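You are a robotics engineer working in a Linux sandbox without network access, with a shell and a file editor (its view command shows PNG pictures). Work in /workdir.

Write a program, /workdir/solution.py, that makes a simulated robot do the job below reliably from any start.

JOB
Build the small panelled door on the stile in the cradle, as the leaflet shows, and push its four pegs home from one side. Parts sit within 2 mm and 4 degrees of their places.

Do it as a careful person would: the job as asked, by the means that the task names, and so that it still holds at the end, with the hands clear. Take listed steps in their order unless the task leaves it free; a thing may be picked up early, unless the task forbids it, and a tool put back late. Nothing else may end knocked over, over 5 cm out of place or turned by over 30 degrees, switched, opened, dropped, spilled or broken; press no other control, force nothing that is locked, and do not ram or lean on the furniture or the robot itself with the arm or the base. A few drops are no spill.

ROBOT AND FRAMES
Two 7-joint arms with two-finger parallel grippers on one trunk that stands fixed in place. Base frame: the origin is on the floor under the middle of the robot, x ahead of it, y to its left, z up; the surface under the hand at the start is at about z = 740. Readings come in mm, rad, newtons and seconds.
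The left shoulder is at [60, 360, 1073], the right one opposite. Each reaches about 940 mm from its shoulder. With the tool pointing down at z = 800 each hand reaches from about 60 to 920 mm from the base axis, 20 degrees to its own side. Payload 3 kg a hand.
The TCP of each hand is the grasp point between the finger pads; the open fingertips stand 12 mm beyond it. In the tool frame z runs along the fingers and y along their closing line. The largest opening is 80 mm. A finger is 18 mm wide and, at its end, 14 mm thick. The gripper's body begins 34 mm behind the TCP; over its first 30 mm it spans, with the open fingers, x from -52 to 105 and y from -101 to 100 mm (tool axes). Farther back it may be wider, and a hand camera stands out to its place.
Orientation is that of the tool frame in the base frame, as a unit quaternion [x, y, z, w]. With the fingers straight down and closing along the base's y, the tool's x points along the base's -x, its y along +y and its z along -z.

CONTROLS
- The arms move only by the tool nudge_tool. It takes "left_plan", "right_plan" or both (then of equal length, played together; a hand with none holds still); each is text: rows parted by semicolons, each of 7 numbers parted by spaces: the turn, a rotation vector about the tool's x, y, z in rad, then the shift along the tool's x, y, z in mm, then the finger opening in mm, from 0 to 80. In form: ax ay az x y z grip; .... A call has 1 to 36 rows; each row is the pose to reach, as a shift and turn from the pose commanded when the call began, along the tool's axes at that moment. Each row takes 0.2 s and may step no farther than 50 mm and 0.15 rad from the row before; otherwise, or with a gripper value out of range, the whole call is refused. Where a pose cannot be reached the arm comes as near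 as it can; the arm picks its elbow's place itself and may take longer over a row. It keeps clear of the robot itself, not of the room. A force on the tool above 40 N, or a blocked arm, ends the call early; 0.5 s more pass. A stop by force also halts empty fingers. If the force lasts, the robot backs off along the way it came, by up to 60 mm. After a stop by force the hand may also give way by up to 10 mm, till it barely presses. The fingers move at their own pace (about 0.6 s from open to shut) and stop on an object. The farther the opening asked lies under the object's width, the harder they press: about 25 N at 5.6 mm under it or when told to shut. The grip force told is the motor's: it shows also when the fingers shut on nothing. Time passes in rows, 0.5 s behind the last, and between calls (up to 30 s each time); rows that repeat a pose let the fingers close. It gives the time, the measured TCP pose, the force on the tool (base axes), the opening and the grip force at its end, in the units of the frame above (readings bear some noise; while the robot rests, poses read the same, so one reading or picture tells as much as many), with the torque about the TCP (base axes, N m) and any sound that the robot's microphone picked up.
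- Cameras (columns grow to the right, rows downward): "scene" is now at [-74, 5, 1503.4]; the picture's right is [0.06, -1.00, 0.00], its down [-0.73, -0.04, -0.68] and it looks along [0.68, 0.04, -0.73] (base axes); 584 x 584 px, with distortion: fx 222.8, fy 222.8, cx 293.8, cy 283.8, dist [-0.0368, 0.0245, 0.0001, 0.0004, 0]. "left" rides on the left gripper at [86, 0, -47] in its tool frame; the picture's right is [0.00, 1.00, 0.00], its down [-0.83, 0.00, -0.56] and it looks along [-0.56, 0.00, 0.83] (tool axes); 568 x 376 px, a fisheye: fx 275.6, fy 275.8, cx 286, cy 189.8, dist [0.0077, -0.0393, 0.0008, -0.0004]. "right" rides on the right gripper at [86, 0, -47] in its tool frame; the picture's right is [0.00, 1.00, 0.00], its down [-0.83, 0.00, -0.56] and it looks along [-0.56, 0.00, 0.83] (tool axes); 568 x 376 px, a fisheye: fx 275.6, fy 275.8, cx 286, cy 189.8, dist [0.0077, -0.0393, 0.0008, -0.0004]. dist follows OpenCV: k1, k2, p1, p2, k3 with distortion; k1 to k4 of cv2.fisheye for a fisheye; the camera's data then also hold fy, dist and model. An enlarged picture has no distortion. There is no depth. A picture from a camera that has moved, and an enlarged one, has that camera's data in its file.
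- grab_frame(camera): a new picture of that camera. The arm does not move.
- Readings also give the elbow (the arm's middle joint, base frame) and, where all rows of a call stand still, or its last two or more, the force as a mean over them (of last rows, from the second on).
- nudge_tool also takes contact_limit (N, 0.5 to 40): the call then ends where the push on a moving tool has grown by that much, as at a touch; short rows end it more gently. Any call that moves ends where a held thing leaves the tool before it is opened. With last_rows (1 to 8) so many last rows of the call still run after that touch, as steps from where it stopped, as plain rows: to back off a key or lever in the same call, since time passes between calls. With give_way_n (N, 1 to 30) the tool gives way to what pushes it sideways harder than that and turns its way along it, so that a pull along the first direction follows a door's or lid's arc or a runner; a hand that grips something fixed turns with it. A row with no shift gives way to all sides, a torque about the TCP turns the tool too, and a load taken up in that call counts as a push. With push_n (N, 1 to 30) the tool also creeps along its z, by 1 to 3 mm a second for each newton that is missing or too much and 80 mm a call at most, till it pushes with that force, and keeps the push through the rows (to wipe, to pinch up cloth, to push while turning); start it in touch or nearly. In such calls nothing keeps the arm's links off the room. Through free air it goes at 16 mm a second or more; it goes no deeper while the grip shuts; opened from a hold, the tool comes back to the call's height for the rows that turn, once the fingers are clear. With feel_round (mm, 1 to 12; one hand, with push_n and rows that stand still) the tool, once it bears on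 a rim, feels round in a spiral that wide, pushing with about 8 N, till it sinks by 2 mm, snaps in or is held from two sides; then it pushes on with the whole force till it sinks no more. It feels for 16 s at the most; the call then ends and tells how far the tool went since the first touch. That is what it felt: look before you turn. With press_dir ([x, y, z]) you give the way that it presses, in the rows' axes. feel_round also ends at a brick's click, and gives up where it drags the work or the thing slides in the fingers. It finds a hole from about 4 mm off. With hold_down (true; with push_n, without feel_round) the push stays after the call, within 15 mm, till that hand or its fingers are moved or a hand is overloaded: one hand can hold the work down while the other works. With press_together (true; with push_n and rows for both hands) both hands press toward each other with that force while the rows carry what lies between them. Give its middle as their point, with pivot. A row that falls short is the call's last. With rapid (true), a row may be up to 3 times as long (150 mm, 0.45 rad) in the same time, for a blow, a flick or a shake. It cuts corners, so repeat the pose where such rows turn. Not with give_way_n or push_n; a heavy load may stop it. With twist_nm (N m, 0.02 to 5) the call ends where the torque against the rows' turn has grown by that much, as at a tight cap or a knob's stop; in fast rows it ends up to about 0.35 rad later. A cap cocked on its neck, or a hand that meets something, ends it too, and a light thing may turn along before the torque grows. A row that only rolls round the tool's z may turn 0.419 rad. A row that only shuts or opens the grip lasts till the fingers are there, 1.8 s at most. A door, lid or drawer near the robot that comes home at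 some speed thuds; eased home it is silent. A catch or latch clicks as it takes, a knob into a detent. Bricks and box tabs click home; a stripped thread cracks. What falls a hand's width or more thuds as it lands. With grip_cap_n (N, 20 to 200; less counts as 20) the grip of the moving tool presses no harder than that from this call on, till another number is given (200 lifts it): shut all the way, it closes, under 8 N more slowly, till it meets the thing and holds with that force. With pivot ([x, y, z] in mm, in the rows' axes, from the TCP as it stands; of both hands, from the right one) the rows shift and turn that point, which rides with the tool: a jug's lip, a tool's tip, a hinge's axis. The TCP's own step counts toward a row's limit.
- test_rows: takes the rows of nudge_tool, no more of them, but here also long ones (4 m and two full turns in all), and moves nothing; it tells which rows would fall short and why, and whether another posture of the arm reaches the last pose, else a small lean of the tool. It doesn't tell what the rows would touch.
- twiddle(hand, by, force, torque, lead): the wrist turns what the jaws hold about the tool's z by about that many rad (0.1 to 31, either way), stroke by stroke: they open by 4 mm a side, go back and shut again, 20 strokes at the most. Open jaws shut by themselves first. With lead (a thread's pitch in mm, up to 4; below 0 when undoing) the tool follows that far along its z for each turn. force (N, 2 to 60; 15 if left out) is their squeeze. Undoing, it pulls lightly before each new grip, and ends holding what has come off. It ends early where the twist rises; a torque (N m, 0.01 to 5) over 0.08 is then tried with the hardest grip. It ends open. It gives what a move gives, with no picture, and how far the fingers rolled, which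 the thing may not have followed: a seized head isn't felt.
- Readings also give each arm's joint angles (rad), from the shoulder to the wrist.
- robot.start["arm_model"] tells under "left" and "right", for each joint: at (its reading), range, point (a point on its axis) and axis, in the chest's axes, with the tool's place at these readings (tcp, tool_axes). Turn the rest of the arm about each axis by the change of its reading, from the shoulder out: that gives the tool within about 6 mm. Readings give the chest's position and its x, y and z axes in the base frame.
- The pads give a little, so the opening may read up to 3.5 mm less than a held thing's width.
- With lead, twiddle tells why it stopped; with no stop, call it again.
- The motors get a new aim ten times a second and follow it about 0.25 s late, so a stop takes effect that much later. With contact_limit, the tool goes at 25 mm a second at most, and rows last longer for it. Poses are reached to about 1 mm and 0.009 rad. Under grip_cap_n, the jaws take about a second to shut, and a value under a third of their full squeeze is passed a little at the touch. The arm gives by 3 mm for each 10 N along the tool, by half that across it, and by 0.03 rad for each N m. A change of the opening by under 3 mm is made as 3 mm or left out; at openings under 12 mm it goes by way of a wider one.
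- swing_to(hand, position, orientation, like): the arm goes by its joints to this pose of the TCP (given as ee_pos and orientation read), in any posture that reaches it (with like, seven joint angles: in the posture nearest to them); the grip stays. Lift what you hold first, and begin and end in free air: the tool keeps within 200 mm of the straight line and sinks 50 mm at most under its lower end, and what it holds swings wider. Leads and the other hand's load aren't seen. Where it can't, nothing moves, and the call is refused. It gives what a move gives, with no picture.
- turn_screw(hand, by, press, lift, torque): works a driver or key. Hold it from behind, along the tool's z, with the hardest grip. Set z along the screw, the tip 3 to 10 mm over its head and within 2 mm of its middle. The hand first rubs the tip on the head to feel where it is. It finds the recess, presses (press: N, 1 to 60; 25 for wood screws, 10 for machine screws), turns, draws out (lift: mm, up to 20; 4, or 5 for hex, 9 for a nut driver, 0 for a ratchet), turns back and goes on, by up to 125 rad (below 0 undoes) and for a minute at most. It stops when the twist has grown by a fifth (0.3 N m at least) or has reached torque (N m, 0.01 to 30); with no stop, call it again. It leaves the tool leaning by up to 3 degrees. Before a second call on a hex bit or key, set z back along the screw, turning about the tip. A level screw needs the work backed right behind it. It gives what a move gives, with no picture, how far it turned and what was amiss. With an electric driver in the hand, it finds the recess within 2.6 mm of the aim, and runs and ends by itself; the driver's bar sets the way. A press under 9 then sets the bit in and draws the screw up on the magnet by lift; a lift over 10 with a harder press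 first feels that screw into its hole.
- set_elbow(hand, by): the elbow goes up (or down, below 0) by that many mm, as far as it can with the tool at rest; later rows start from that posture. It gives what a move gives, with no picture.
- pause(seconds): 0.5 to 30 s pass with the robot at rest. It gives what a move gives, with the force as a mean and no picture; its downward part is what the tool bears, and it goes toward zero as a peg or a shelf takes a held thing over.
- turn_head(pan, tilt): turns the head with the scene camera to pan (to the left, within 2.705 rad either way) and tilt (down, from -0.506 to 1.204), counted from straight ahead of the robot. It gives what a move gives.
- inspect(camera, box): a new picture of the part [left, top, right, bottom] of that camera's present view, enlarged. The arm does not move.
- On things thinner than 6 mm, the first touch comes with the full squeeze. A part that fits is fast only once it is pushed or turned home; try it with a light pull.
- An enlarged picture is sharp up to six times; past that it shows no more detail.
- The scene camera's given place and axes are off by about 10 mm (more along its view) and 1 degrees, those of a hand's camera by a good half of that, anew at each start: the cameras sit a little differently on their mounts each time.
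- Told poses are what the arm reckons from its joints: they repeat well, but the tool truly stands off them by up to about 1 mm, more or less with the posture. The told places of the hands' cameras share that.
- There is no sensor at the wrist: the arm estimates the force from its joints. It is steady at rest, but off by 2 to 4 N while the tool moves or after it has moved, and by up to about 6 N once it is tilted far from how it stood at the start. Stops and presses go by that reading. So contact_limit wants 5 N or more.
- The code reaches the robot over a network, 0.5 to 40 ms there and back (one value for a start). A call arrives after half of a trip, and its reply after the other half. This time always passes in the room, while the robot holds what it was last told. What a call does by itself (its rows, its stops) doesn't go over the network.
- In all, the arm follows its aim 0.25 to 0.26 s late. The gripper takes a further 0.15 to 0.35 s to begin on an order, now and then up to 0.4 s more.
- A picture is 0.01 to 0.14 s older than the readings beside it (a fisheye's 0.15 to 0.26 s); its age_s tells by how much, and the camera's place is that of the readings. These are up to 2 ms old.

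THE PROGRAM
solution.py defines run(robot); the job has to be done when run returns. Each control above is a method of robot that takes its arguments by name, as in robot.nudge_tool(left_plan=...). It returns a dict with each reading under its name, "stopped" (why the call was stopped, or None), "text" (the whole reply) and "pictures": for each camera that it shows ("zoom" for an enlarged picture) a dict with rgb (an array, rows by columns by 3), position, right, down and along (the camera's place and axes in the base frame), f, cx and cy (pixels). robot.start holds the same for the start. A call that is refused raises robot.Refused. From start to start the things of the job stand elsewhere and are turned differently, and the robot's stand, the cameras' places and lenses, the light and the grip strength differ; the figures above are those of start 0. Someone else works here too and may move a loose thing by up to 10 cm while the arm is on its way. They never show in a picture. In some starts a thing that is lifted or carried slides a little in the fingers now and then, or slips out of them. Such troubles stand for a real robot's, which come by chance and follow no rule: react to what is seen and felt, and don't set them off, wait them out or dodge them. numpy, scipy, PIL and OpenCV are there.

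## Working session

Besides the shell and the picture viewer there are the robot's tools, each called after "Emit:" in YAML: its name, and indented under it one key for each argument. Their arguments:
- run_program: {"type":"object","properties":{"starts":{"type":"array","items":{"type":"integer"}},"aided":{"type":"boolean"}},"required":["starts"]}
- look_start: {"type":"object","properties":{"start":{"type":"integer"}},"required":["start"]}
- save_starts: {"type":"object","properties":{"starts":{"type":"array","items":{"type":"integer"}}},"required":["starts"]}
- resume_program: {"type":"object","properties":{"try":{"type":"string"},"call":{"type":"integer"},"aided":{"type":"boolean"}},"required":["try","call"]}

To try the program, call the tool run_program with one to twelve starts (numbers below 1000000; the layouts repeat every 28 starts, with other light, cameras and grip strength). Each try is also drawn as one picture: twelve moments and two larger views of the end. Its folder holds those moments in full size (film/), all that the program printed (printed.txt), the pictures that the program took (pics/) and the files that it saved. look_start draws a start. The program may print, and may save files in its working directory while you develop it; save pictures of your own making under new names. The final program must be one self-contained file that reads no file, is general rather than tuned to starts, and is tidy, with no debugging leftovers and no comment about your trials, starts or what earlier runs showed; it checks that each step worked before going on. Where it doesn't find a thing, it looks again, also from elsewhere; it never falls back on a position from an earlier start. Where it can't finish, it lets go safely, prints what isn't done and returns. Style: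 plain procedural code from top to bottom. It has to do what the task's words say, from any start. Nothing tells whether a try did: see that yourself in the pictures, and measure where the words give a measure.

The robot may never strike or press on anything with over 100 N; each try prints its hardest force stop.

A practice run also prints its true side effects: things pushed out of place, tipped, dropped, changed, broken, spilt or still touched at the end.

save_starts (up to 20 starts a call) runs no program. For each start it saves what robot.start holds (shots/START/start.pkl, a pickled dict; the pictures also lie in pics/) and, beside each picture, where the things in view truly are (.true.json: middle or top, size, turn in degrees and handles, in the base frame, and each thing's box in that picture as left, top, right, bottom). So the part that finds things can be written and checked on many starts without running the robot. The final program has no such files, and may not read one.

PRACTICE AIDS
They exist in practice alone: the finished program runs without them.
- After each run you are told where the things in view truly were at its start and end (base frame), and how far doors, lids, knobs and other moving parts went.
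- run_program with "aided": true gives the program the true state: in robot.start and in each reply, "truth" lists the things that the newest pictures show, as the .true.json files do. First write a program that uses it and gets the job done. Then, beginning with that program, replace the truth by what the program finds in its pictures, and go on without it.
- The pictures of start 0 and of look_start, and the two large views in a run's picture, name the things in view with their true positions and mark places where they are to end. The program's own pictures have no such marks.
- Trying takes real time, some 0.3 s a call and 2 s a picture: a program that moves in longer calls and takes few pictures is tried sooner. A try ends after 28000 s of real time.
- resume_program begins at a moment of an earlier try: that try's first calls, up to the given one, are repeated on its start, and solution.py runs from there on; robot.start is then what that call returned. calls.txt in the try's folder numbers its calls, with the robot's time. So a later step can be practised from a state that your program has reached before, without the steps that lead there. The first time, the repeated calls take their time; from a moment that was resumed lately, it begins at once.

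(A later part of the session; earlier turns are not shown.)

```bash
cd /workdir; ls; ls src dev runs; wc -l src/* dev/*; cat src/10_geometry.py src/20_shapes.py
```

```text
dev
pics
runs
shots
solution.py
src
start0
dev:
ba.py
collect.py
ex_head.py
g0.py
kin.py
kin2.py
meas.py
meas2.py
meas3.py
mont.py

runs:
002_start0
003_start3
004_start3
005_start3
006_start3
007_start0
007_start10

src:
10_geometry.py
20_shapes.py
30_arm.py
40_motion.py
   85 src/10_geometry.py
  143 src/20_shapes.py
  168 src/30_arm.py
  103 src/40_motion.py
   42 dev/ba.py
   35 dev/collect.py
   33 dev/ex_head.py
  126 dev/g0.py
   27 dev/kin.py
   40 dev/kin2.py
   67 dev/meas.py
   27 dev/meas2.py
   29 dev/meas3.py
   12 dev/mont.py
  937 total
"""Builds the panelled door: middle rail, end rails, panels, top stile, pegs.

Every part is found by fitting its edges to pictures from the hand cameras. It is picked up,
passed from hand to hand where reach or grip demand it, lined up over its joint by sight, pushed
home and measured again. Lengths are in mm; poses are 4 x 4 matrices in the base frame.
"""
import itertools

import cv2
import numpy as np
from scipy.spatial.transform import Rotation

HANDS = ('left', 'right')
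OTHER = {'left': 'right', 'right': 'left'}
SIDE = {'left': 1, 'right': -1}
X, Y, Z = np.eye(3)
inv = np.linalg.inv
norm = np.linalg.norm

things = {}     # name -> kind, pose, and while it is carried the hand and the pose in that hand
arms = {}       # hand -> kinematics, last readings, commanded pose and opening, camera correction


class Setback(Exception):
    """A step did not work; the caller looks again and tries anew."""


# ---------------------------------------------------------------- poses

def frame(R=np.eye(3), p=(0, 0, 0)):
    T = np.zeros(np.broadcast_shapes(np.shape(R)[:-2], np.shape(p)[:-1]) + (4, 4))
    T[..., :3, :3], T[..., :3, 3], T[..., 3, 3] = R, p, 1
    return T


def turn(axis, angle):
    K = np.cross(np.eye(3), axis)
    a = np.asarray(angle)[..., None, None]
    return np.eye(3) + np.sin(a) * K + (1 - np.cos(a)) * (K @ K)


def shift(x=0, y=0, z=0):
    return frame(p=(x, y, z))


def spin(axis, degrees):
    return frame(turn(axis, np.radians(degrees)))


def twist(v):
    """The pose of a shift v[:3] and a rotation vector v[3:]."""
    v = np.asarray(v, float)
    return frame(Rotation.from_rotvec(v[..., 3:]).as_matrix(), v[..., :3])


def untwist(T):
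    return np.r_[T[:3, 3], Rotation.from_matrix(T[:3, :3]).as_rotvec()]


def apart(A, B):
    """Distance and angle in degrees between two poses."""
    d = untwist(inv(A) @ B)
    return norm(d[:3]), np.degrees(norm(d[3:]))


def flip(R):
    return np.swapaxes(R, -1, -2)


def rotate(R, v):
    return (R @ np.asarray(v)[..., None])[..., 0]


def carry(T, points):
    return np.asarray(points, float) @ flip(T[..., :3, :3]) + (T[..., None, :3, 3] if T.ndim > 2 else T[:3, 3])


def unit(v):
    return v / (norm(v, axis=-1, keepdims=True) + 1e-12)


def grid(*axes):
    return np.array(list(itertools.product(*axes)), float)


# ---------------------------------------------------------------- shapes of the parts and the jig

def block(x, y, z, narrow=None):
    """Corners of a block; narrow = (axis, insets) draws in its second face along that axis."""
    corners = grid(x, y, z).reshape(2, 2, 2, 3)
    if narrow:
        face = np.moveaxis(corners, narrow[0], 0)[1]
        face -= np.sign(face - face.mean((0, 1))) * narrow[1]
    return corners


def ring(centre, radius, count=12):
    """A circle round the x axis, as segments."""
    a = np.arange(count + 1) * 2 * np.pi / count
    p = np.array(centre) + radius / np.cos(np.pi / count) * np.c_[0 * a, np.cos(a), np.sin(a)]
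    return list(zip(p, p[1:]))


def sample_lines(lines, step):
    points, ways = [np.zeros((0, 3))], [np.zeros((0, 3))]
    for a, b in np.array(lines, float):
        n = max(1, int(norm(b - a) / step))
        points.append(a + (b - a) * (np.arange(n)[:, None] + .5) / n)
        ways.append(np.tile(unit(b - a), (n, 1)))
    return np.concatenate(points), np.concatenate(ways)


def block_edges(blocks):
    return [e for c in blocks for axis in range(3) for e in np.moveaxis(c, axis, 2).reshape(4, 2, 3)]


def as_boxes(blocks):
    """Middles and half sizes."""
    return np.array([[c.mean((0, 1, 2)), np.ptp(c.reshape(8, 3), axis=0) / 2] for c in blocks])


def make_shape(blocks, bulk, step, lines=(), own_edges=True):
    """blocks hide what is behind them and give the edges to look for; bulk is what can collide."""
    planes = []
    for c in blocks:
        for face in itertools.chain(*(np.moveaxis(c, axis, 0) for axis in range(3))):
            n = unit(np.cross(face[1, 1] - face[0, 0], face[1, 0] - face[0, 1]))
            n *= np.sign(n @ (face.mean((0, 1)) - c.mean((0, 1, 2))))
            planes.append(np.r_[n, n @ face[0, 0]])
    planes = np.array(planes)
    points, ways = sample_lines(block_edges(blocks) if own_edges else [], step)
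    u = unit(np.cross(ways, [.31, .53, .79]))
    filled = np.zeros(len(points))
    for a in np.arange(72) * np.pi / 36:
        near = points + .1 * (u * np.cos(a) + np.cross(ways, u) * np.sin(a))
        outside = (near @ planes[:, :3].T - planes[:, 3]).reshape(len(near), len(blocks), 6).max(2)
        filled += (outside.min(1) < 1e-6) / 72
    crease = (abs(filled - .5) > .025) & (filled < .97)
    more_points, more_ways = sample_lines(lines, step)
    points = np.r_[points[crease], more_points]
    return dict(planes=planes.astype(np.float32), points=points, ways=np.r_[ways[crease], more_ways],
                normals=np.zeros_like(points), boxes=as_boxes(bulk), skin=sample_lines(block_edges(bulk), 6)[0],
                corners=np.reshape(bulk, (-1, 3)))


def rail_shape(middle):
    """x through the faces, z along the rail; an end rail has its groove towards +y."""
    blocks = [block((-3.5, 3.5), (-13 if middle else -20, 13), (-52, 52))]
    holes = []
    for k in (-1, 1):
        blocks += [block((3.5 * k, 11 * k), (-20, 20), (-52, 52)), block((-3.9, 3.9), (-13, 13), (52 * k, 77.8 * k)),
                   block((-3.9, 3.9), (-13, 13), (77.8 * k, 81 * k), (2, (2.1, 2.1, 0)))]
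        if not middle:
            holes += ring((-3.9, 0, 67 * k), 4.35) + ring((3.9, 0, 67 * k), 4.35)
    bulk = [block((-11, 11), (-20, 20), (-52, 52)), block((-4, 4), (-13, 13), (-81, 81))]
    return make_shape(blocks, bulk, 2.2, holes)


def stile_shape():
    """x through the faces, y along the stile, groove and mortises towards +z."""
    cuts = (-150, -139.4, -112.8, -13.3, 13.3, 112.8, 139.4, 150)
    blocks = [block((-11, 11), y, (-20, 20)) for y in (cuts[:2], cuts[-2:])]
    for i in range(1, 6):
        half, floor = (4.25, -10) if i % 2 else (3.45, 13)
        blocks += [block(x, cuts[i:i + 2], (-20, 20)) for x in ((-11, -half), (half, 11))]
        blocks.append(block((-half, half), cuts[i:i + 2], (-20, floor)))
    holes = [line for centre in grid((-11, 11), (-126.1, 126.1), [5.1]) for line in ring(centre, 4.35)]
    return make_shape(blocks, [block((-11, 11), (-150, 150), (-20, 20))], 3, holes)


def panel_shape():
    blocks = [block((-3, 3), (-48.9, 48.9), (-55.4, 55.4))]
    for k in (-1, 1):
        blocks += [block((3 * k, 7 * k), (-39.7, 39.7), (-49.2, 49.2), (0, (0, 11.2, 11.2))),
                   block((-3, 3), (-48.9, 48.9), (55.4 * k, 58.3 * k), (2, (1.8, 1.8, 0)))]
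    bulk = [block((-3, 3), (-49, 49), (-58, 58)), block((-7, 7), (-30, 30), (-40, 40))]
    return make_shape(blocks, bulk, 3)


def peg_shape():
    """x towards the tip, from the shoulder under the head. Its sides show as outlines only."""
    blocks = [carry(spin(X, a), block(x, (-.9 * r, .9 * r), (-.37 * r, .37 * r)))
              for x, r in (((-13.4, 0), 6.5), ((0, 19.5), 3.9)) for a in (0, 45, 90, 135)]
    rims = ring((-14, 0, 0), 5.6, 20) + ring((0, 0, 0), 6.5, 20) + ring((21, 0, 0), 2.6, 12)
    bulk = [block((-14, 0), (-5.5, 5.5), (-5.5, 5.5)), block((0, 21), (-3.5, 3.5), (-3.5, 3.5))]
    shape = make_shape(blocks, bulk, 3, rims, own_edges=False)
    side, ways = sample_lines([((-13, 6.5, 0), (0, 6.5, 0)), ((0, 3.9, 0), (18, 3.9, 0))], 1)
    for T in spin(X, np.arange(0, 360, 12)):
        for key, rows in (('points', carry(T, side)), ('ways', ways), ('normals', np.tile(T[:3, 1], (len(side), 1)))):
            shape[key] = np.r_[shape[key], rows]
    return shape


def jig_shape():
    """The board with cradle, socket block, peg block and panel racks; z = 0 on the bench."""
    bulk = [block((-170, 170), (-430, 430), (0, 12)), block((-69.8, -44), (-375, -215), (12, 64))]
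    for k in (-1, 1):
        bulk += [block((11.4 * k, 27 * k), (-95, 95), (12, 63)), block((-14, 14), (150.6 * k, 164 * k), (12, 52))]
        bulk += [block((x - 14, x + 14), (41 * k - 290, 58 * k - 290), (12, 52)) for x in (30, 105)]
    sockets = [block(x, (200, 400), (12, 44)) for x in ((-78, -64.5), (-55.5, -42))]
    sockets += [block((-64.5, -55.5), y, (12, 44)) for y in ((200, 216.3), (243.7, 286.3), (313.7, 356.3), (383.7, 400))]
    room = [block((-78, -42), (200, 400), (12, 44)), block((-12, 12), (-150, 150), (12, 36)),
            block((-600, 500), (-900, 900), (-80, 0)), block((-200, 400), (-1200, -640), (0, 330)),
            block((-150, 400), (620, 1000), (0, 130))]
    room += [block((195 + .6 * z, 500), (0, 460), (z, z + 45)) for z in range(0, 270, 45)]
    return make_shape(bulk + sockets, bulk + room, 5)


SHAPES = {'middle rail': rail_shape(True), 'end rail': rail_shape(False), 'stile': stile_shape(),
          'panel': panel_shape(), 'peg': peg_shape(), 'jig': jig_shape()}
HALF_TURNS = [np.eye(4), spin(Y, 180), spin(Z, 180), spin(X, 180)]
SYMMETRIES = {'middle rail': HALF_TURNS, 'end rail': HALF_TURNS[:2], 'stile': HALF_TURNS[::2],
              'panel': HALF_TURNS, 'peg': list(spin(X, np.arange(0, 360, 15)))}


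def pose_of(name):
    thing = things[name]
    return arms[thing['hand']]['pose'] @ thing['grip'] if thing.get('hand') else thing['pose']


def shape_of(name):
    return SHAPES[things[name]['kind']]


def held_by(hand):
    return next((name for name, thing in things.items() if thing.get('hand') == hand), None)
```

```bash
cd /workdir; cat src/30_arm.py src/40_motion.py dev/collect.py
```

```text
# ---------------------------------------------------------------- the arms: kinematics and clearance

def balls(radius, *axes):
    centres = grid(*axes)
    return np.c_[centres, np.full(len(centres), radius)]


PALM = np.r_[balls(19, [0], np.linspace(-84, 84, 9), (-54, -75, -96)), balls(7, (-7, 7), np.linspace(-90, 90, 15), [-41]),
             balls(28, [0], (-40, 0, 40), [-82]), balls(7, (-46, -36), (-10, 0, 10), (-52, -62, -72, -81)),
             balls(22, [90], [0], [-66]), balls(11, [42], [0], [-89]), balls(11, [62], [0], [-80]),
             balls(26, [0], (-70, 70), [-135]), balls(49, [0], [0], (-145, -195, -245))]
FINGER = np.r_[balls(3.5, (-5.5, 0, 5.5), (3.5, 11), (-3, 3, 8.5)), balls(6, (-4.5, 4.5), [14], [-11]),
               balls(6, (-4.5, 4.5), [18.5], (-19, -28))]
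CAMERA = frame(np.array([[0, -.828, -.5607], [1, 0, 0], [0, -.5607, .828]]), (86, 0, -47))
DOWN = spin(Y, 180)


def hand_balls(opening):
    finger = FINGER + [0, opening / 2, 0, 0]
    return np.r_[PALM, finger, finger * [1, -1, 1, 1]]


def put_balls(T, spheres):
    centres = carry(T, spheres[:, :3])
    return np.concatenate([centres, np.broadcast_to(spheres[:, 3:], centres.shape[:-1] + (1,))], -1)


def set_up_arms(start):
    chest = frame(np.array(start['chest axes']).T, start['chest position'])
    for hand in HANDS:
        model = start['arm_model'][hand]
        tool = frame(Rotation.from_matrix(np.array(model['tool_axes']).T).as_matrix(), model['tcp'])
        arms[hand] = dict(at=np.array(model['at']), range=np.array(model['range']), tool=chest @ tool,
                          points=carry(chest, model['point']), axes=unit(rotate(chest[:3, :3], model['axis'])),
                          opening=80, lens=np.eye(4))
    note(start)
    for arm in arms.values():
        arm['aim'] = arm['pose']


def note(reply):
    for hand, arm in arms.items():
        arm['pose'] = frame(Rotation.from_quat(reply[hand + '_orientation']).as_matrix(), reply[hand + '_ee_pos'])
        arm['joints'] = np.array(reply[hand + '_joint angles'])
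        arm['gap'] = reply[hand + '_finger_gap']
        arm['force'] = np.array(reply[hand + '_contact_force'])
    return reply


def forward(hand, joints):
    """Tool poses for rows of joint angles, and balls that cover the links."""
    arm = arms[hand]
    T, points, axes = np.eye(4), [], []
    for i, (point, axis) in enumerate(zip(arm['points'], arm['axes'])):
        R = turn(axis, joints[..., i] - arm['at'][i])
        T = T @ frame(R, point - R @ point)
        points.append(T[..., :3, :3] @ point + T[..., :3, 3])
        axes.append(T[..., :3, :3] @ axis)
    shoulder, elbow, wrist, plate = points[0], points[3], points[4], -SIDE[hand] * axes[5]
    root = elbow + (wrist - elbow) * .3
    root = wrist + axes[4] * ((root - wrist) * axes[4]).sum(-1, keepdims=True)
    links = [((shoulder + points[2]) / 2, 75), (elbow, 85), (root, 65), ((root + wrist) / 2, 55), (wrist, 66),
             (wrist + 75 * plate, 52), ((root + wrist) / 2 + 60 * plate, 48)]
    return T @ arm['tool'], np.stack([np.concatenate([c, 0 * c[..., :1] + r], -1) for c, r in links], -2)


def angle_about(axis, a, b):
    return np.arctan2(np.cross(a, b) @ axis, (a * b).sum(-1) - (a @ axis) * (b @ axis))


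def meet(axis_a, a, axis_b, b, branch):
    """The turns about two square axes that bring the vectors a and b together."""
    u, v = a @ axis_a, b @ axis_b
    w = branch * np.sqrt((b * b).sum(-1) - u * u - v * v)
    c = u[:, None] * axis_a + v[:, None] * axis_b + w[:, None] * np.cross(axis_a, axis_b)
    return angle_about(axis_a, a, c), angle_about(axis_b, b, c)


@np.errstate(invalid='ignore')
def postures(hand, T):
    """The joint angles that reach T, solved in closed form for each setting of the last joint."""
    arm = arms[hand]
    axes, points, limits = arm['axes'], arm['points'], arm['range']
    t7 = np.linspace(*limits[6], 140) - arm['at'][6]
    G, R7 = T @ inv(arm['tool']), turn(axes[6], -t7)
    reach = points[0] - carry(G, R7 @ (points[4] - points[6]) + points[6])
    u, v = points[4] - points[3], points[0] - points[3]
    bend = angle_about(axes[3], u, v)
    t4 = bend - np.sign(bend) * np.arccos((u @ u + v @ v - (reach ** 2).sum(1)) / (2 * norm(u) * norm(v)))
    near = np.isfinite(t4)
    t7, t4, reach, R6 = t7[near], t4[near], reach[near], G[:3, :3] @ R7[near]
    R4, found = turn(axes[3], t4), []
    for branch in (-1, 1) if near.any() else ():
        t5, t6 = meet(axes[4], flip(R4) @ v - u, axes[5], rotate(flip(R6), reach), branch)
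        R3 = R6 @ flip(R4 @ turn(axes[4], -t5) @ turn(axes[5], t6))
        for over in (-1, 1):
            t1, t2 = meet(axes[0], R3 @ axes[2], axes[1], axes[2] + 0 * reach, over)
            t3 = angle_about(axes[2], axes[1], flip(turn(axes[0], -t1) @ turn(axes[1], t2)) @ R3 @ axes[1])
            found.append(np.c_[-t1, t2, t3, t4, -t5, t6, t7] + arm['at'])
    middle = limits.mean(1)
    q = (np.concatenate(found + [np.zeros((0, 7))]) - middle + np.pi) % (2 * np.pi) - np.pi + middle
    return q[((q > limits[:, 0] + .12) & (q < limits[:, 1] - .12)).all(1) & (q[:, 3] > .66) & (abs(q[:, 0]) < 1.9)]


def strain(hand, q):
    """Grows near the joints' limits, with a stretched arm and with the elbow swung aside."""
    limits = arms[hand]['range']
    tight = np.maximum(0, .45 - np.minimum(q - limits[:, 0], limits[:, 1] - q))
    return 12 * (tight ** 2).sum(-1) + 8 * np.maximum(0, 1 - q[..., 3]) ** 2 + .12 * (q[..., 0] ** 2 + q[..., 2] ** 2)


def obstacles(skip=()):
    """The boxes of everything but the named things: inverse poses and half sizes."""
    names = [name for name in things if name not in skip]
    if not names:
        return shift(z=-660)[None], np.array([[2000, 2000, 100.]])
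    return (np.concatenate([inv(pose_of(name) @ frame(p=shape_of(name)['boxes'][:, 0])) for name in names]),
            np.concatenate([shape_of(name)['boxes'][:, 1] for name in names]))


def box_gap(spheres, boxes):
    """The least gap between each set of balls and the boxes; below 0 they overlap."""
    to_box, half = (np.float32(a) for a in boxes)
    sets = np.float32(spheres).reshape((-1,) + spheres.shape[-2:])
    gaps = []
    for s in np.array_split(sets, 1 + sets.size * len(half) // 400000):
        out = [abs(s[..., :3] @ to_box[:, k, :3].T + to_box[:, k, 3]) - half[:, k] for k in range(3)]
        gap = np.sqrt(sum(np.maximum(d, 0) ** 2 for d in out)) + np.minimum(np.maximum(np.maximum(*out[:2]), out[2]), 0)
        gaps.append((gap.min(2) - s[..., 3]).min(1))
    return np.concatenate(gaps).reshape(spheres.shape[:-2])


def ball_gap(a, b):
    square = (a[..., :3] ** 2).sum(-1)[..., None] + (b[:, :3] ** 2).sum(1) - 2 * a[..., :3] @ b[:, :3].T
    return (np.sqrt(np.maximum(square, 0)) - a[..., 3:] - b[:, 3]).min((-1, -2))


def arm_balls(hand, q=None, load=False):
    """Balls that cover an arm and its hand, and with load also what it carries."""
    arm, name = arms[hand], held_by(hand)
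    T, links = forward(hand, arm['joints'] if q is None else q)
    spheres = hand_balls(arm['gap'])
    if load and name:
        skin = carry(things[name]['grip'], shape_of(name)['skin'][::2])
        spheres = np.r_[spheres, np.c_[skin, np.zeros(len(skin))]]
    return np.concatenate([links, put_balls(arm['pose'] if q is None else T, spheres)], -2)


def best_posture(hand, poses, boxes, clear_of=None):
    """The easiest posture at the first pose from which the arm can follow the others: cost and angles."""
    first = postures(hand, poses[0])
    cost, last = strain(hand, first), first
    for T in poses[1:]:
        options = postures(hand, T) if len(first) else []
        if not len(options):
            return np.inf, None
        step = abs(last[:, None] - options).max(2)
        last = options[step.argmin(1)]
        cost = np.maximum(cost, strain(hand, last)) + np.where(step.min(1) > .55, np.inf, 0)
    if not len(first):
        return np.inf, None
    links = np.concatenate([forward(hand, first)[1], forward(hand, last)[1]], 1)
    cost = cost + np.where(box_gap(links, boxes) < 10, np.inf, 0)
    if clear_of is not None:
        cost = cost + np.where(ball_gap(links, clear_of) < 25, np.inf, 0)
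    return cost.min(), first[cost.argmin()]


# ---------------------------------------------------------------- moving

def after_move(hand, reply, aim):
    note(reply)
    arm = arms[hand]
    distance, angle = apart(arm['pose'], aim)
    arrived = not reply['stopped'] and distance < 4 and angle < 2
    arm['aim'] = aim if arrived else arm['pose']
    return arrived


def glide(robot, hand, target, step=30, **limits):
    """Moves the tool in a straight line; tells whether it got there."""
    arm = arms[hand]
    way = untwist(inv(arm['aim']) @ target)
    count = int(min(36, max(1, np.ceil(norm(way[:3]) / step), np.ceil(norm(way[3:]) / .1))))
    rows = ';'.join(' '.join('%.5f' % v for v in (*way[3:] * k, *way[:3] * k, arm['opening']))
                    for k in np.arange(1, count + 1) / count)
    return after_move(hand, robot.nudge_tool(**{hand + '_plan': rows}, **limits), target)


def set_jaws(robot, hand, opening):
    arms[hand]['opening'] = min(opening, 80)
    note(robot.nudge_tool(**{hand + '_plan': ';'.join(['0 0 0 0 0 0 %.1f' % arms[hand]['opening']] * 3)}))


def route(hand, goal):
    """Postures through which the joints can go straight to the goal without touching anything."""
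    start, limits = arms[hand]['joints'], arms[hand]['range']
    boxes = obstacles([held_by(hand), held_by(OTHER[hand])])
    other = arm_balls(OTHER[hand], load=True)

    def room(q):
        spheres = arm_balls(hand, q, load=True)
        return np.minimum(box_gap(spheres, boxes), ball_gap(spheres[:, ::2], other[::2]) - 10)

    ends = np.array([start, goal])
    at_ends = room(ends)

    def free(a, b):
        q = np.linspace(a, b, int(abs(b - a).max() / .05) + 3)
        needed = np.minimum(30, at_ends - 2 + 60 * abs(q[:, None] - ends).max(2)).min(1)
        return all((room(q[k::4]) > needed[k::4]).all() for k in (2, 0, 1, 3) if len(q) > k)

    if free(start, goal):
        return [goal]
    rng = np.random.default_rng(0)
    vias = []
    for q in (start, goal):
        for back, up in ((60, 0), (0, 60), (0, 140), (120, 60), (180, 150)):
            options = postures(hand, shift(-back / 2, 0, up) @ forward(hand, q)[0] @ shift(z=-back / 2))
            vias += list(options[np.argsort(norm(options - q, axis=1))[:1]])
    mixed = start + (goal - start) * rng.uniform(0, 1, (240, 1)) + rng.normal(0, 1, (240, 7)) * rng.uniform(.1, .6, (240, 1))
    mixed = np.clip(mixed, limits[:, 0] + .25, limits[:, 1] - .25)
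    mixed = mixed[(mixed[:, 3] > .9) & (mixed[:, 3] < 2.6) & (forward(hand, mixed)[0][:, 0, 3] > 330)]
    nodes = np.array([start, goal] + vias + list(mixed[room(mixed) > 40][:60]))
    length = norm(nodes[:, None] - nodes, axis=2) + .3
    length[0, 1], tested = np.inf, set()
    for _ in range(150):
        cost, before = length[0].copy(), np.zeros(len(nodes), int)
        for _ in range(4):
            through = cost[:, None] + length
            before = np.where(through.min(0) < cost, through.argmin(0), before)
            cost = np.minimum(cost, through.min(0))
        if not np.isfinite(cost[1]):
            break
        path = [1]
        while path[0]:
            path.insert(0, before[path[0]])
        legs = [leg for leg in zip(path, path[1:]) if leg not in tested]
        for i, j in legs:
            if not free(nodes[i], nodes[j]):
                length[i, j] = length[j, i] = np.inf
                break
            tested.add((i, j))
        else:
            return list(nodes[path[1:]])
    raise Setback('no free way for the %s arm' % hand)


def travel(robot, hand, goal):
    """Takes the arm through free air to the given joint angles, in short swings."""
    arm = arms[hand]
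    for via in route(hand, goal):
        count = int(np.ceil(max(abs(via - arm['joints'])[:6].max() / .8, abs(via - arm['joints'])[6] / 2, .01)))
        for q in np.linspace(arm['joints'], via, count + 1)[1:]:
            T = forward(hand, q)[0]
            try:
                reply = robot.swing_to(hand=hand, position=T[:3, 3].tolist(), like=q.tolist(),
                                       orientation=Rotation.from_matrix(T[:3, :3]).as_quat().tolist())
            except robot.Refused as refusal:
                raise Setback('the %s arm would not swing: %s' % (hand, refusal))
            if not after_move(hand, reply, T):
                raise Setback('the %s arm stopped on its way: %s' % (hand, reply['stopped']))


def rest(robot, hand):
    """Parks the arm on its own side, above and before the jig."""
    T = shift(470, 380 * SIDE[hand], 1090) @ DOWN
    if max(apart(arms[hand]['pose'], T)) > 5:
        travel(robot, hand, best_posture(hand, [T], obstacles([held_by(hand)]))[1])


import pickle, time
def lens_pixels(points):
    r = norm(points[:, :2], axis=1, keepdims=True)
    return np.array([286, 190]) + 275.6 * np.arctan2(r, points[:, 2:]) * points[:, :2] / (r + 1e-9)
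def viewpoint(hand, target, azimuth, elevation, distance):
    boxes=obstacles(); best=(np.inf,None)
    for roll, dip in grid((0,-25,25),(8,-5,20)):
        C = frame(p=target) @ spin(Z, azimuth) @ spin(Y, elevation) @ frame(np.array([[0,0,1],[1,0,0],[0,1,0.]])) @ shift(z=-distance) @ spin(X,-dip) @ spin(Z,roll)
        T = C @ inv(CAMERA)
        c,q = best_posture(hand,[T],boxes)
        c += abs(roll)/100+abs(dip-8)/50
        if c<best[0] and box_gap(put_balls(T,hand_balls(80)),boxes)>25: best=(c,q)
    return best[1]
def run(robot):
    set_up_arms(robot.start)
    log=[]
    def shots(hand, boxes, tag):
        note(robot.pause(seconds=.5))
        pics=[robot.inspect(camera=hand,box=[int(v) for v in b])['pictures']['zoom'] for b in boxes]
        log.append(dict(hand=hand,tag=tag,pics=pics,arms={h:dict(a) for h,a in arms.items()}))
    for h in HANDS:
        rest(robot,h)
    for h in HANDS:
        shots(h,[[60,0,508,376]],'rest')
    st=[t for t in robot.start['truth'] if t['name']=='grooved stile' and t['tilt']<90][0]
    J=shift(st['centre'][0],round(st['centre'][1],-1),740)
    things['jig']=dict(kind='jig',pose=J)
    for h,tg,views in (('left',(-10,340,20),[(0,68,400),(60,55,400),(-45,55,400),(-95,60,380)]),('right',(-20,-230,40),[(0,60,330),(-55,50,330),(70,55,330)])):
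        for az,el,d in views:
            q=viewpoint(h,carry(J,tg),az,el,d)
            if q is None: print('no view',h,az); continue
            t=time.time(); travel(robot,h,q); print(h,az,np.round(q,2),np.round(abs(q-arms[h]['joints']).max(),2),round(time.time()-t,1))
            shots(h,[[136,10,436,310]]+([[166,40,296,170],[276,40,406,170],[166,150,296,280],[276,150,406,280]] if h=='left' else []),'survey')
        rest(robot,h)
    pickle.dump((robot.start['truth'],J,log),open('log.pkl','wb'))
```

```bash
cd /workdir; cat dev/g0.py dev/ba.py dev/mont.py
```

```text
import json, glob, itertools
import numpy as np, cv2
from PIL import Image
from scipy.spatial.transform import Rotation as Rot
def frame(R=np.eye(3), p=(0,0,0)):
    T=np.eye(4); T[:3,:3]=R; T[:3,3]=p; return T
def twist(v): return frame(Rot.from_rotvec(v[3:]).as_matrix(), v[:3])
def apply(T,P): return np.asarray(P)@T[:3,:3].T+T[:3,3]
inv=np.linalg.inv
def block(x,y,z):
    return np.array([[[[a,b,c] for c in z] for b in y] for a in x],float)
def taper(c,axis,side,inset):
    c=c.copy(); f=np.moveaxis(c,axis,0)[side]
    f-=np.sign(f-f.mean((0,1)))*np.array(inset); return c
def planes(solids):
    N=[];O=[]
    for c in solids:
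        for a in range(3):
            for f in np.moveaxis(c,a,0):
                n=np.cross(f[1,1]-f[0,0],f[1,0]-f[0,1]); n/=np.linalg.norm(n)
                n*=np.sign(n@(f.mean((0,1))-c.mean((0,1,2))))
                N.append(n);O.append(n@f[0,0])
    return np.array(N),np.array(O)
def depth(N,O,P):
    return (P@N.T-O).reshape(*P.shape[:-1],-1,6).max(-1).min(-1)
def edges(solids):
    return np.array([e for c in solids for a in range(3) for e in np.moveaxis(c,a,2).reshape(4,2,3)])
def shape(solids,extra=(),step=3.,like=None):
    N,O=planes(solids); E=edges(solids); ne=len(E)
    if len(extra): E=np.concatenate([E,np.array(extra)])
    if like is None:
        idx=[];fr=[]
        for i,(a,b) in enumerate(E):
            n=max(1,int(np.linalg.norm(b-a)/step)); idx+=[i]*n; fr+=list((np.arange(n)+.5)/n)
        idx=np.array(idx);fr=np.array(fr)
    else: idx,fr=like['idx'],like['fr']
    D=E[idx,1]-E[idx,0]; P=E[idx,0]+D*fr[:,None]; D/=np.linalg.norm(D,axis=1)[:,None]
    if like is None:
        U=np.cross(D,[.31,.53,.79]);U/=np.linalg.norm(U,axis=1)[:,None];V=np.cross(D,U)
        a=np.arange(72)*np.pi/36
        occ=(depth(N,O,P[:,None]+.1*(U[:,None]*np.cos(a)[:,None]+V[:,None]*np.sin(a)[:,None]))<1e-6).mean(1)
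        k=((abs(occ-.5)>.025)&(occ<.97))|(idx>=ne)
        P,D,idx,fr=P[k],D[k],idx[k],fr[k]
    return dict(N=N,O=O,P=P,D=D,idx=idx,fr=fr)
def ring(c,r,n=12):
    a=np.arange(n+1)*2*np.pi/n; r=r/np.cos(np.pi/n)
    p=np.array(c)+r*np.c_[0*a,np.cos(a),np.sin(a)]
    return [[p[i],p[i+1]] for i in range(n)]
def hidden(sh,T,P,eye):
    Ti=inv(T);P=apply(Ti,P);e=apply(Ti,eye)
    a=P@sh['N'].T-sh['O']+.08; b=e@sh['N'].T-sh['O']+.08
    t=a/(a-b+1e-12)
    t0=np.where(a>0,np.where(b>0,2,t),0).reshape(len(P),-1,6).max(2)
    t1=np.where((a<=0)&(b>0),t,1).reshape(len(P),-1,6).min(2)
    return (t0<t1).any(1)
def load(path):
    j=json.load(open(path[:-4]+'.json')); im=np.array(Image.open(path).convert('RGB'))
    R=Rot.from_matrix(np.array([j['right'],j['down'],j['along']]).T).as_matrix()
    return dict(T0=frame(R,j['position']),f=j['f'],c=np.array([j['cx'],j['cy']]),rgb=im,img=cv2.GaussianBlur(im.astype(np.float32),(0,0),.8),name=path)
def proj(v,C,P):
    Q=apply(inv(C),P); return Q[...,:2]/Q[...,2:]*v['f']+v['c'],Q
def search(v,u,n,r):
    s=np.arange(-r-2,r+3); t=np.c_[-n[:,1],n[:,0]]
    acc=0
    for k in (-2,0,2):
        g=(u[:,None]+n[:,None]*s[:,None]+k*t[:,None]).astype(np.float32)
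        acc=acc+cv2.remap(v['img'],g[...,0],g[...,1],cv2.INTER_LINEAR,borderMode=cv2.BORDER_REPLICATE)/3
    g=np.linalg.norm(acc[:,2:]-acc[:,:-2],axis=2)/(np.sqrt(acc[:,1:-1].mean(2)+10))
    m=g[:,1:-1]; pk=(m>=g[:,:-2])&(m>g[:,2:])
    sc=np.where(pk,np.minimum(m,3)**.7,0)*np.exp(-.5*(s[2:-2]/(.7*r))**2)
    k=sc.argmax(1); i=np.arange(len(u))
    a,b,c=g[i,k],g[i,k+1],g[i,k+2]
    d=s[2:-2][k]+.5*(a-c)/np.minimum(a-2*b+c,-1e-6)
    return d,np.where(sc.max(1)>0,b,0)
def draw(v,C,bodies,scale=1):
    im=cv2.resize(v['rgb'],None,fx=scale,fy=scale,interpolation=cv2.INTER_CUBIC)
    for sh,T in bodies:
        P=apply(T,sh['P']); u,Q=proj(v,C,P); ok=(Q[:,2]>20)&(abs(u-284)<290).all(1)
        if not ok.any(): continue
        P,u=P[ok],u[ok]; ok=np.ones(len(P),bool)
        for s2,T2 in bodies: ok&=~hidden(s2,T2,P,C[:3,3])
        for x in u[ok]: cv2.circle(im,tuple(int(round(a)) for a in ((x+.5)*scale-.5)*8),7,(0,255,255),-1,cv2.LINE_AA,3)
    return im
def back(v,C,uv,z=None,x=None,y=None):
    d=C[:3,:3]@np.r_[(np.array(uv)-v['c'])/v['f'],1]; o=C[:3,3]
    k,val=(2,z) if z is not None else (0,x) if x is not None else (1,y)
    return o+d*(val-o[k])/d[k]
BINS=12
def edge_maps(v,blur):
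    im=np.sqrt(cv2.GaussianBlur(v['rgb'].astype(np.float32),(0,0),1.0)+10)*2
    gx=cv2.Sobel(im,-1,1,0)/4; gy=cv2.Sobel(im,-1,0,1)/4
    a=cv2.GaussianBlur((gx*gx-gy*gy).sum(2),(0,0),.8); b=cv2.GaussianBlur((2*gx*gy).sum(2),(0,0),.8)
    m=np.hypot(a,b)**.5; ph=np.arctan2(b,a)/2
    Y,X=np.indices(m.shape).astype(np.float32); c,s=np.cos(ph),np.sin(ph)
    top=(m>=cv2.remap(m,X+c,Y+s,1))&(m>=cv2.remap(m,X-c,Y-s,1))
    m0=max(.5,3*np.median(m))
    w=top*m**2/(m**2+m0**2)
    out=[]
    for k in range(BINS):
        d=np.abs((ph-k*np.pi/BINS+np.pi/2)%np.pi-np.pi/2)
        out.append(np.minimum(1,cv2.GaussianBlur((w*np.clip(1.7-d*BINS/np.pi*1.2,0,1)).astype(np.float32),(0,0),blur)*blur*2.5))
    return np.array(out)
def support(v,E,Ts,P,D):
    Q=np.einsum('kij,nj->kni',Ts[:,:3,:3],P)+Ts[:,None,:3,3]; Dd=np.einsum('kij,nj->kni',Ts[:,:3,:3],D)
    u=np.rint(Q[...,:2]/Q[...,2:]*v['f']+v['c']).astype(int)
    t=Dd[...,:2]*Q[...,2:]-Q[...,:2]*Dd[...,2:]
    k=np.rint(np.arctan2(t[...,0],-t[...,1])*BINS/np.pi).astype(int)%BINS
    ok=((u>=0)&(u<E.shape[1])).all(-1)
    u=np.clip(u,0,E.shape[1]-1)
    return E[k,u[...,1],u[...,0]]*ok
def twists(X):
    T=np.tile(np.eye(4),(len(X),1,1)); T[:,:3,:3]=Rot.from_rotvec(X[:,3:]).as_matrix(); T[:,:3,3]=X[:,:3]; return T
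def climb(f,sig,n=300,it=12,x0=None):
    rng=np.random.default_rng(0); mu=np.zeros(len(sig)) if x0 is None else x0; C=np.diag(np.array(sig,float)**2)
    for _ in range(it):
        X=rng.multivariate_normal(mu,C,n); X[0]=mu; s=f(X); e=X[np.argsort(-s)[:n//12]]
        C=.35*C+.65*np.cov(e.T); mu=e.mean(0)
    return mu,s.max()
def visible(v,C,bodies):
    PP=[];DD=[]
    for sh,T in bodies:
        P=apply(T,sh['P']); u,Q=proj(v,C,P); i=np.where((Q[:,2]>20)&(abs(u-284)<284).all(1))[0]
        for s2,T2 in bodies:
            if len(i): i=i[~hidden(s2,T2,P[i],C[:3,3])]
        PP.append(P[i]);DD.append(sh['D'][i]@T[:3,:3].T)
    return np.concatenate(PP),np.concatenate(DD)
import sys; sys.path.insert(0,'/workdir/dev')
from g0 import *
def bundle(views,bodies,par,models,cams,sched,fixed=(0,),vs=(.5,.002),verbose=True):
    nb,nv=len(bodies),len(views)
    for v in views: v.setdefault('d',np.zeros(6))
    for r,free,moving in sched:
        M=models(par); keys=list(free)
        dM={k:models({**par,k:par[k]+.01},M) for k in keys}
        n=6*nb+12+6*nv+len(keys); H=np.zeros((n,n)); g=np.zeros(n); res=[]
        for iv,v in enumerate(views):
            C=v['T0']@cams[v['h']]@twist(v['d']); v['C']=C
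            for ib,(k,T) in enumerate(bodies):
                sh=M[k]; P=apply(T,sh['P']); u,Q=proj(v,C,P)
                i=np.where((Q[:,2]>20)&(abs(u-284)<280).all(1))[0]
                if len(i)==0: continue
                for k2,T2 in bodies: 
                    if len(i): i=i[~hidden(M[k2],T2,P[i],C[:3,3])]
                if len(i)==0: continue
                Q=Q[i];u=u[i]; R=(inv(C)@T)[:3,:3]; D=sh['D'][i]@R.T
                t=D[:,:2]*Q[:,2:]-Q[:,:2]*D[:,2:]; t/=np.linalg.norm(t,axis=1)[:,None]+1e-9; nn=np.c_[-t[:,1],t[:,0]]
                rr=int(max(3,r*(v['f']/446)**.8))
                d,s=search(v,u,nn,rr)
                G=v['f']/Q[:,2:]*np.c_[nn,-(nn*Q[:,:2]).sum(1)/Q[:,2]]
                J=np.zeros((len(i),n)); Go=G@R
                J[:,6*ib:6*ib+6]=np.c_[Go,np.cross(sh['P'][i],Go)]
                Jc=-np.c_[G,np.cross(Q,G)]
                J[:,6*nb+6*v['h']:][:,:6]=Jc; J[:,6*nb+12+6*iv:][:,:6]=Jc
                for j,kk in enumerate(keys): J[:,n-len(keys)+j]=(Go*(dM[kk][k]['P'][i]-sh['P'][i])).sum(1)/.01
                sg=rr/4
                w=np.clip(s-.4,0,1.5)/(1+(d/sg)**2)**2/sg**2*.2
                H+=J.T@(J*w[:,None]); g+=J.T@(w*d); res+=list(abs(d[s>1]))
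        pr=np.r_[np.tile([1/5**2]*3+[1/.05**2]*3,nb),np.tile([1/8**2]*3+[1/.015**2]*3,2),np.tile([1/vs[0]**2]*3+[1/vs[1]**2]*3,nv),[1/3**2]*len(keys)]
        for b in range(nb):
            if b in fixed or not moving: pr[6*b:6*b+6]=1e9
        x0=np.zeros(n); x0[6*nb+12:6*nb+12+6*nv]=np.concatenate([v['d'] for v in views])
        x=np.linalg.solve(H+np.diag(pr),g-pr*x0)
        for b in range(nb): bodies[b][1]=bodies[b][1]@twist(x[6*b:6*b+6])
        for h in range(2): cams[h]=cams[h]@twist(x[6*nb+6*h:][:6])
        for iv,v in enumerate(views): v['d']=v['d']+x[6*nb+12+6*iv:][:6]
        for j,k in enumerate(keys): par[k]+=x[n-len(keys)+j]
        if verbose: print(r,'median',np.round(np.median(res),2))
    for v in views: v['C']=v['T0']@cams[v['h']]@twist(v['d'])
import sys, numpy as np
from PIL import Image
def mont(files, out, cols=2, scale=1.0):
    ims=[Image.open(f).convert('RGB') for f in files]
    w=int(max(i.width for i in ims)*scale); h=int(max(i.height for i in ims)*scale)
    rows=(len(ims)+cols-1)//cols
    M=Image.new('RGB',(w*cols,h*rows))
    for k,i in enumerate(ims):
        M.paste(i.resize((int(i.width*scale),int(i.height*scale)),Image.LANCZOS),((k%cols)*w,(k//cols)*h))
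    M.save(out)
if __name__=='__main__':
    mont(sys.argv[4:], sys.argv[1], int(sys.argv[2]), float(sys.argv[3]))
```

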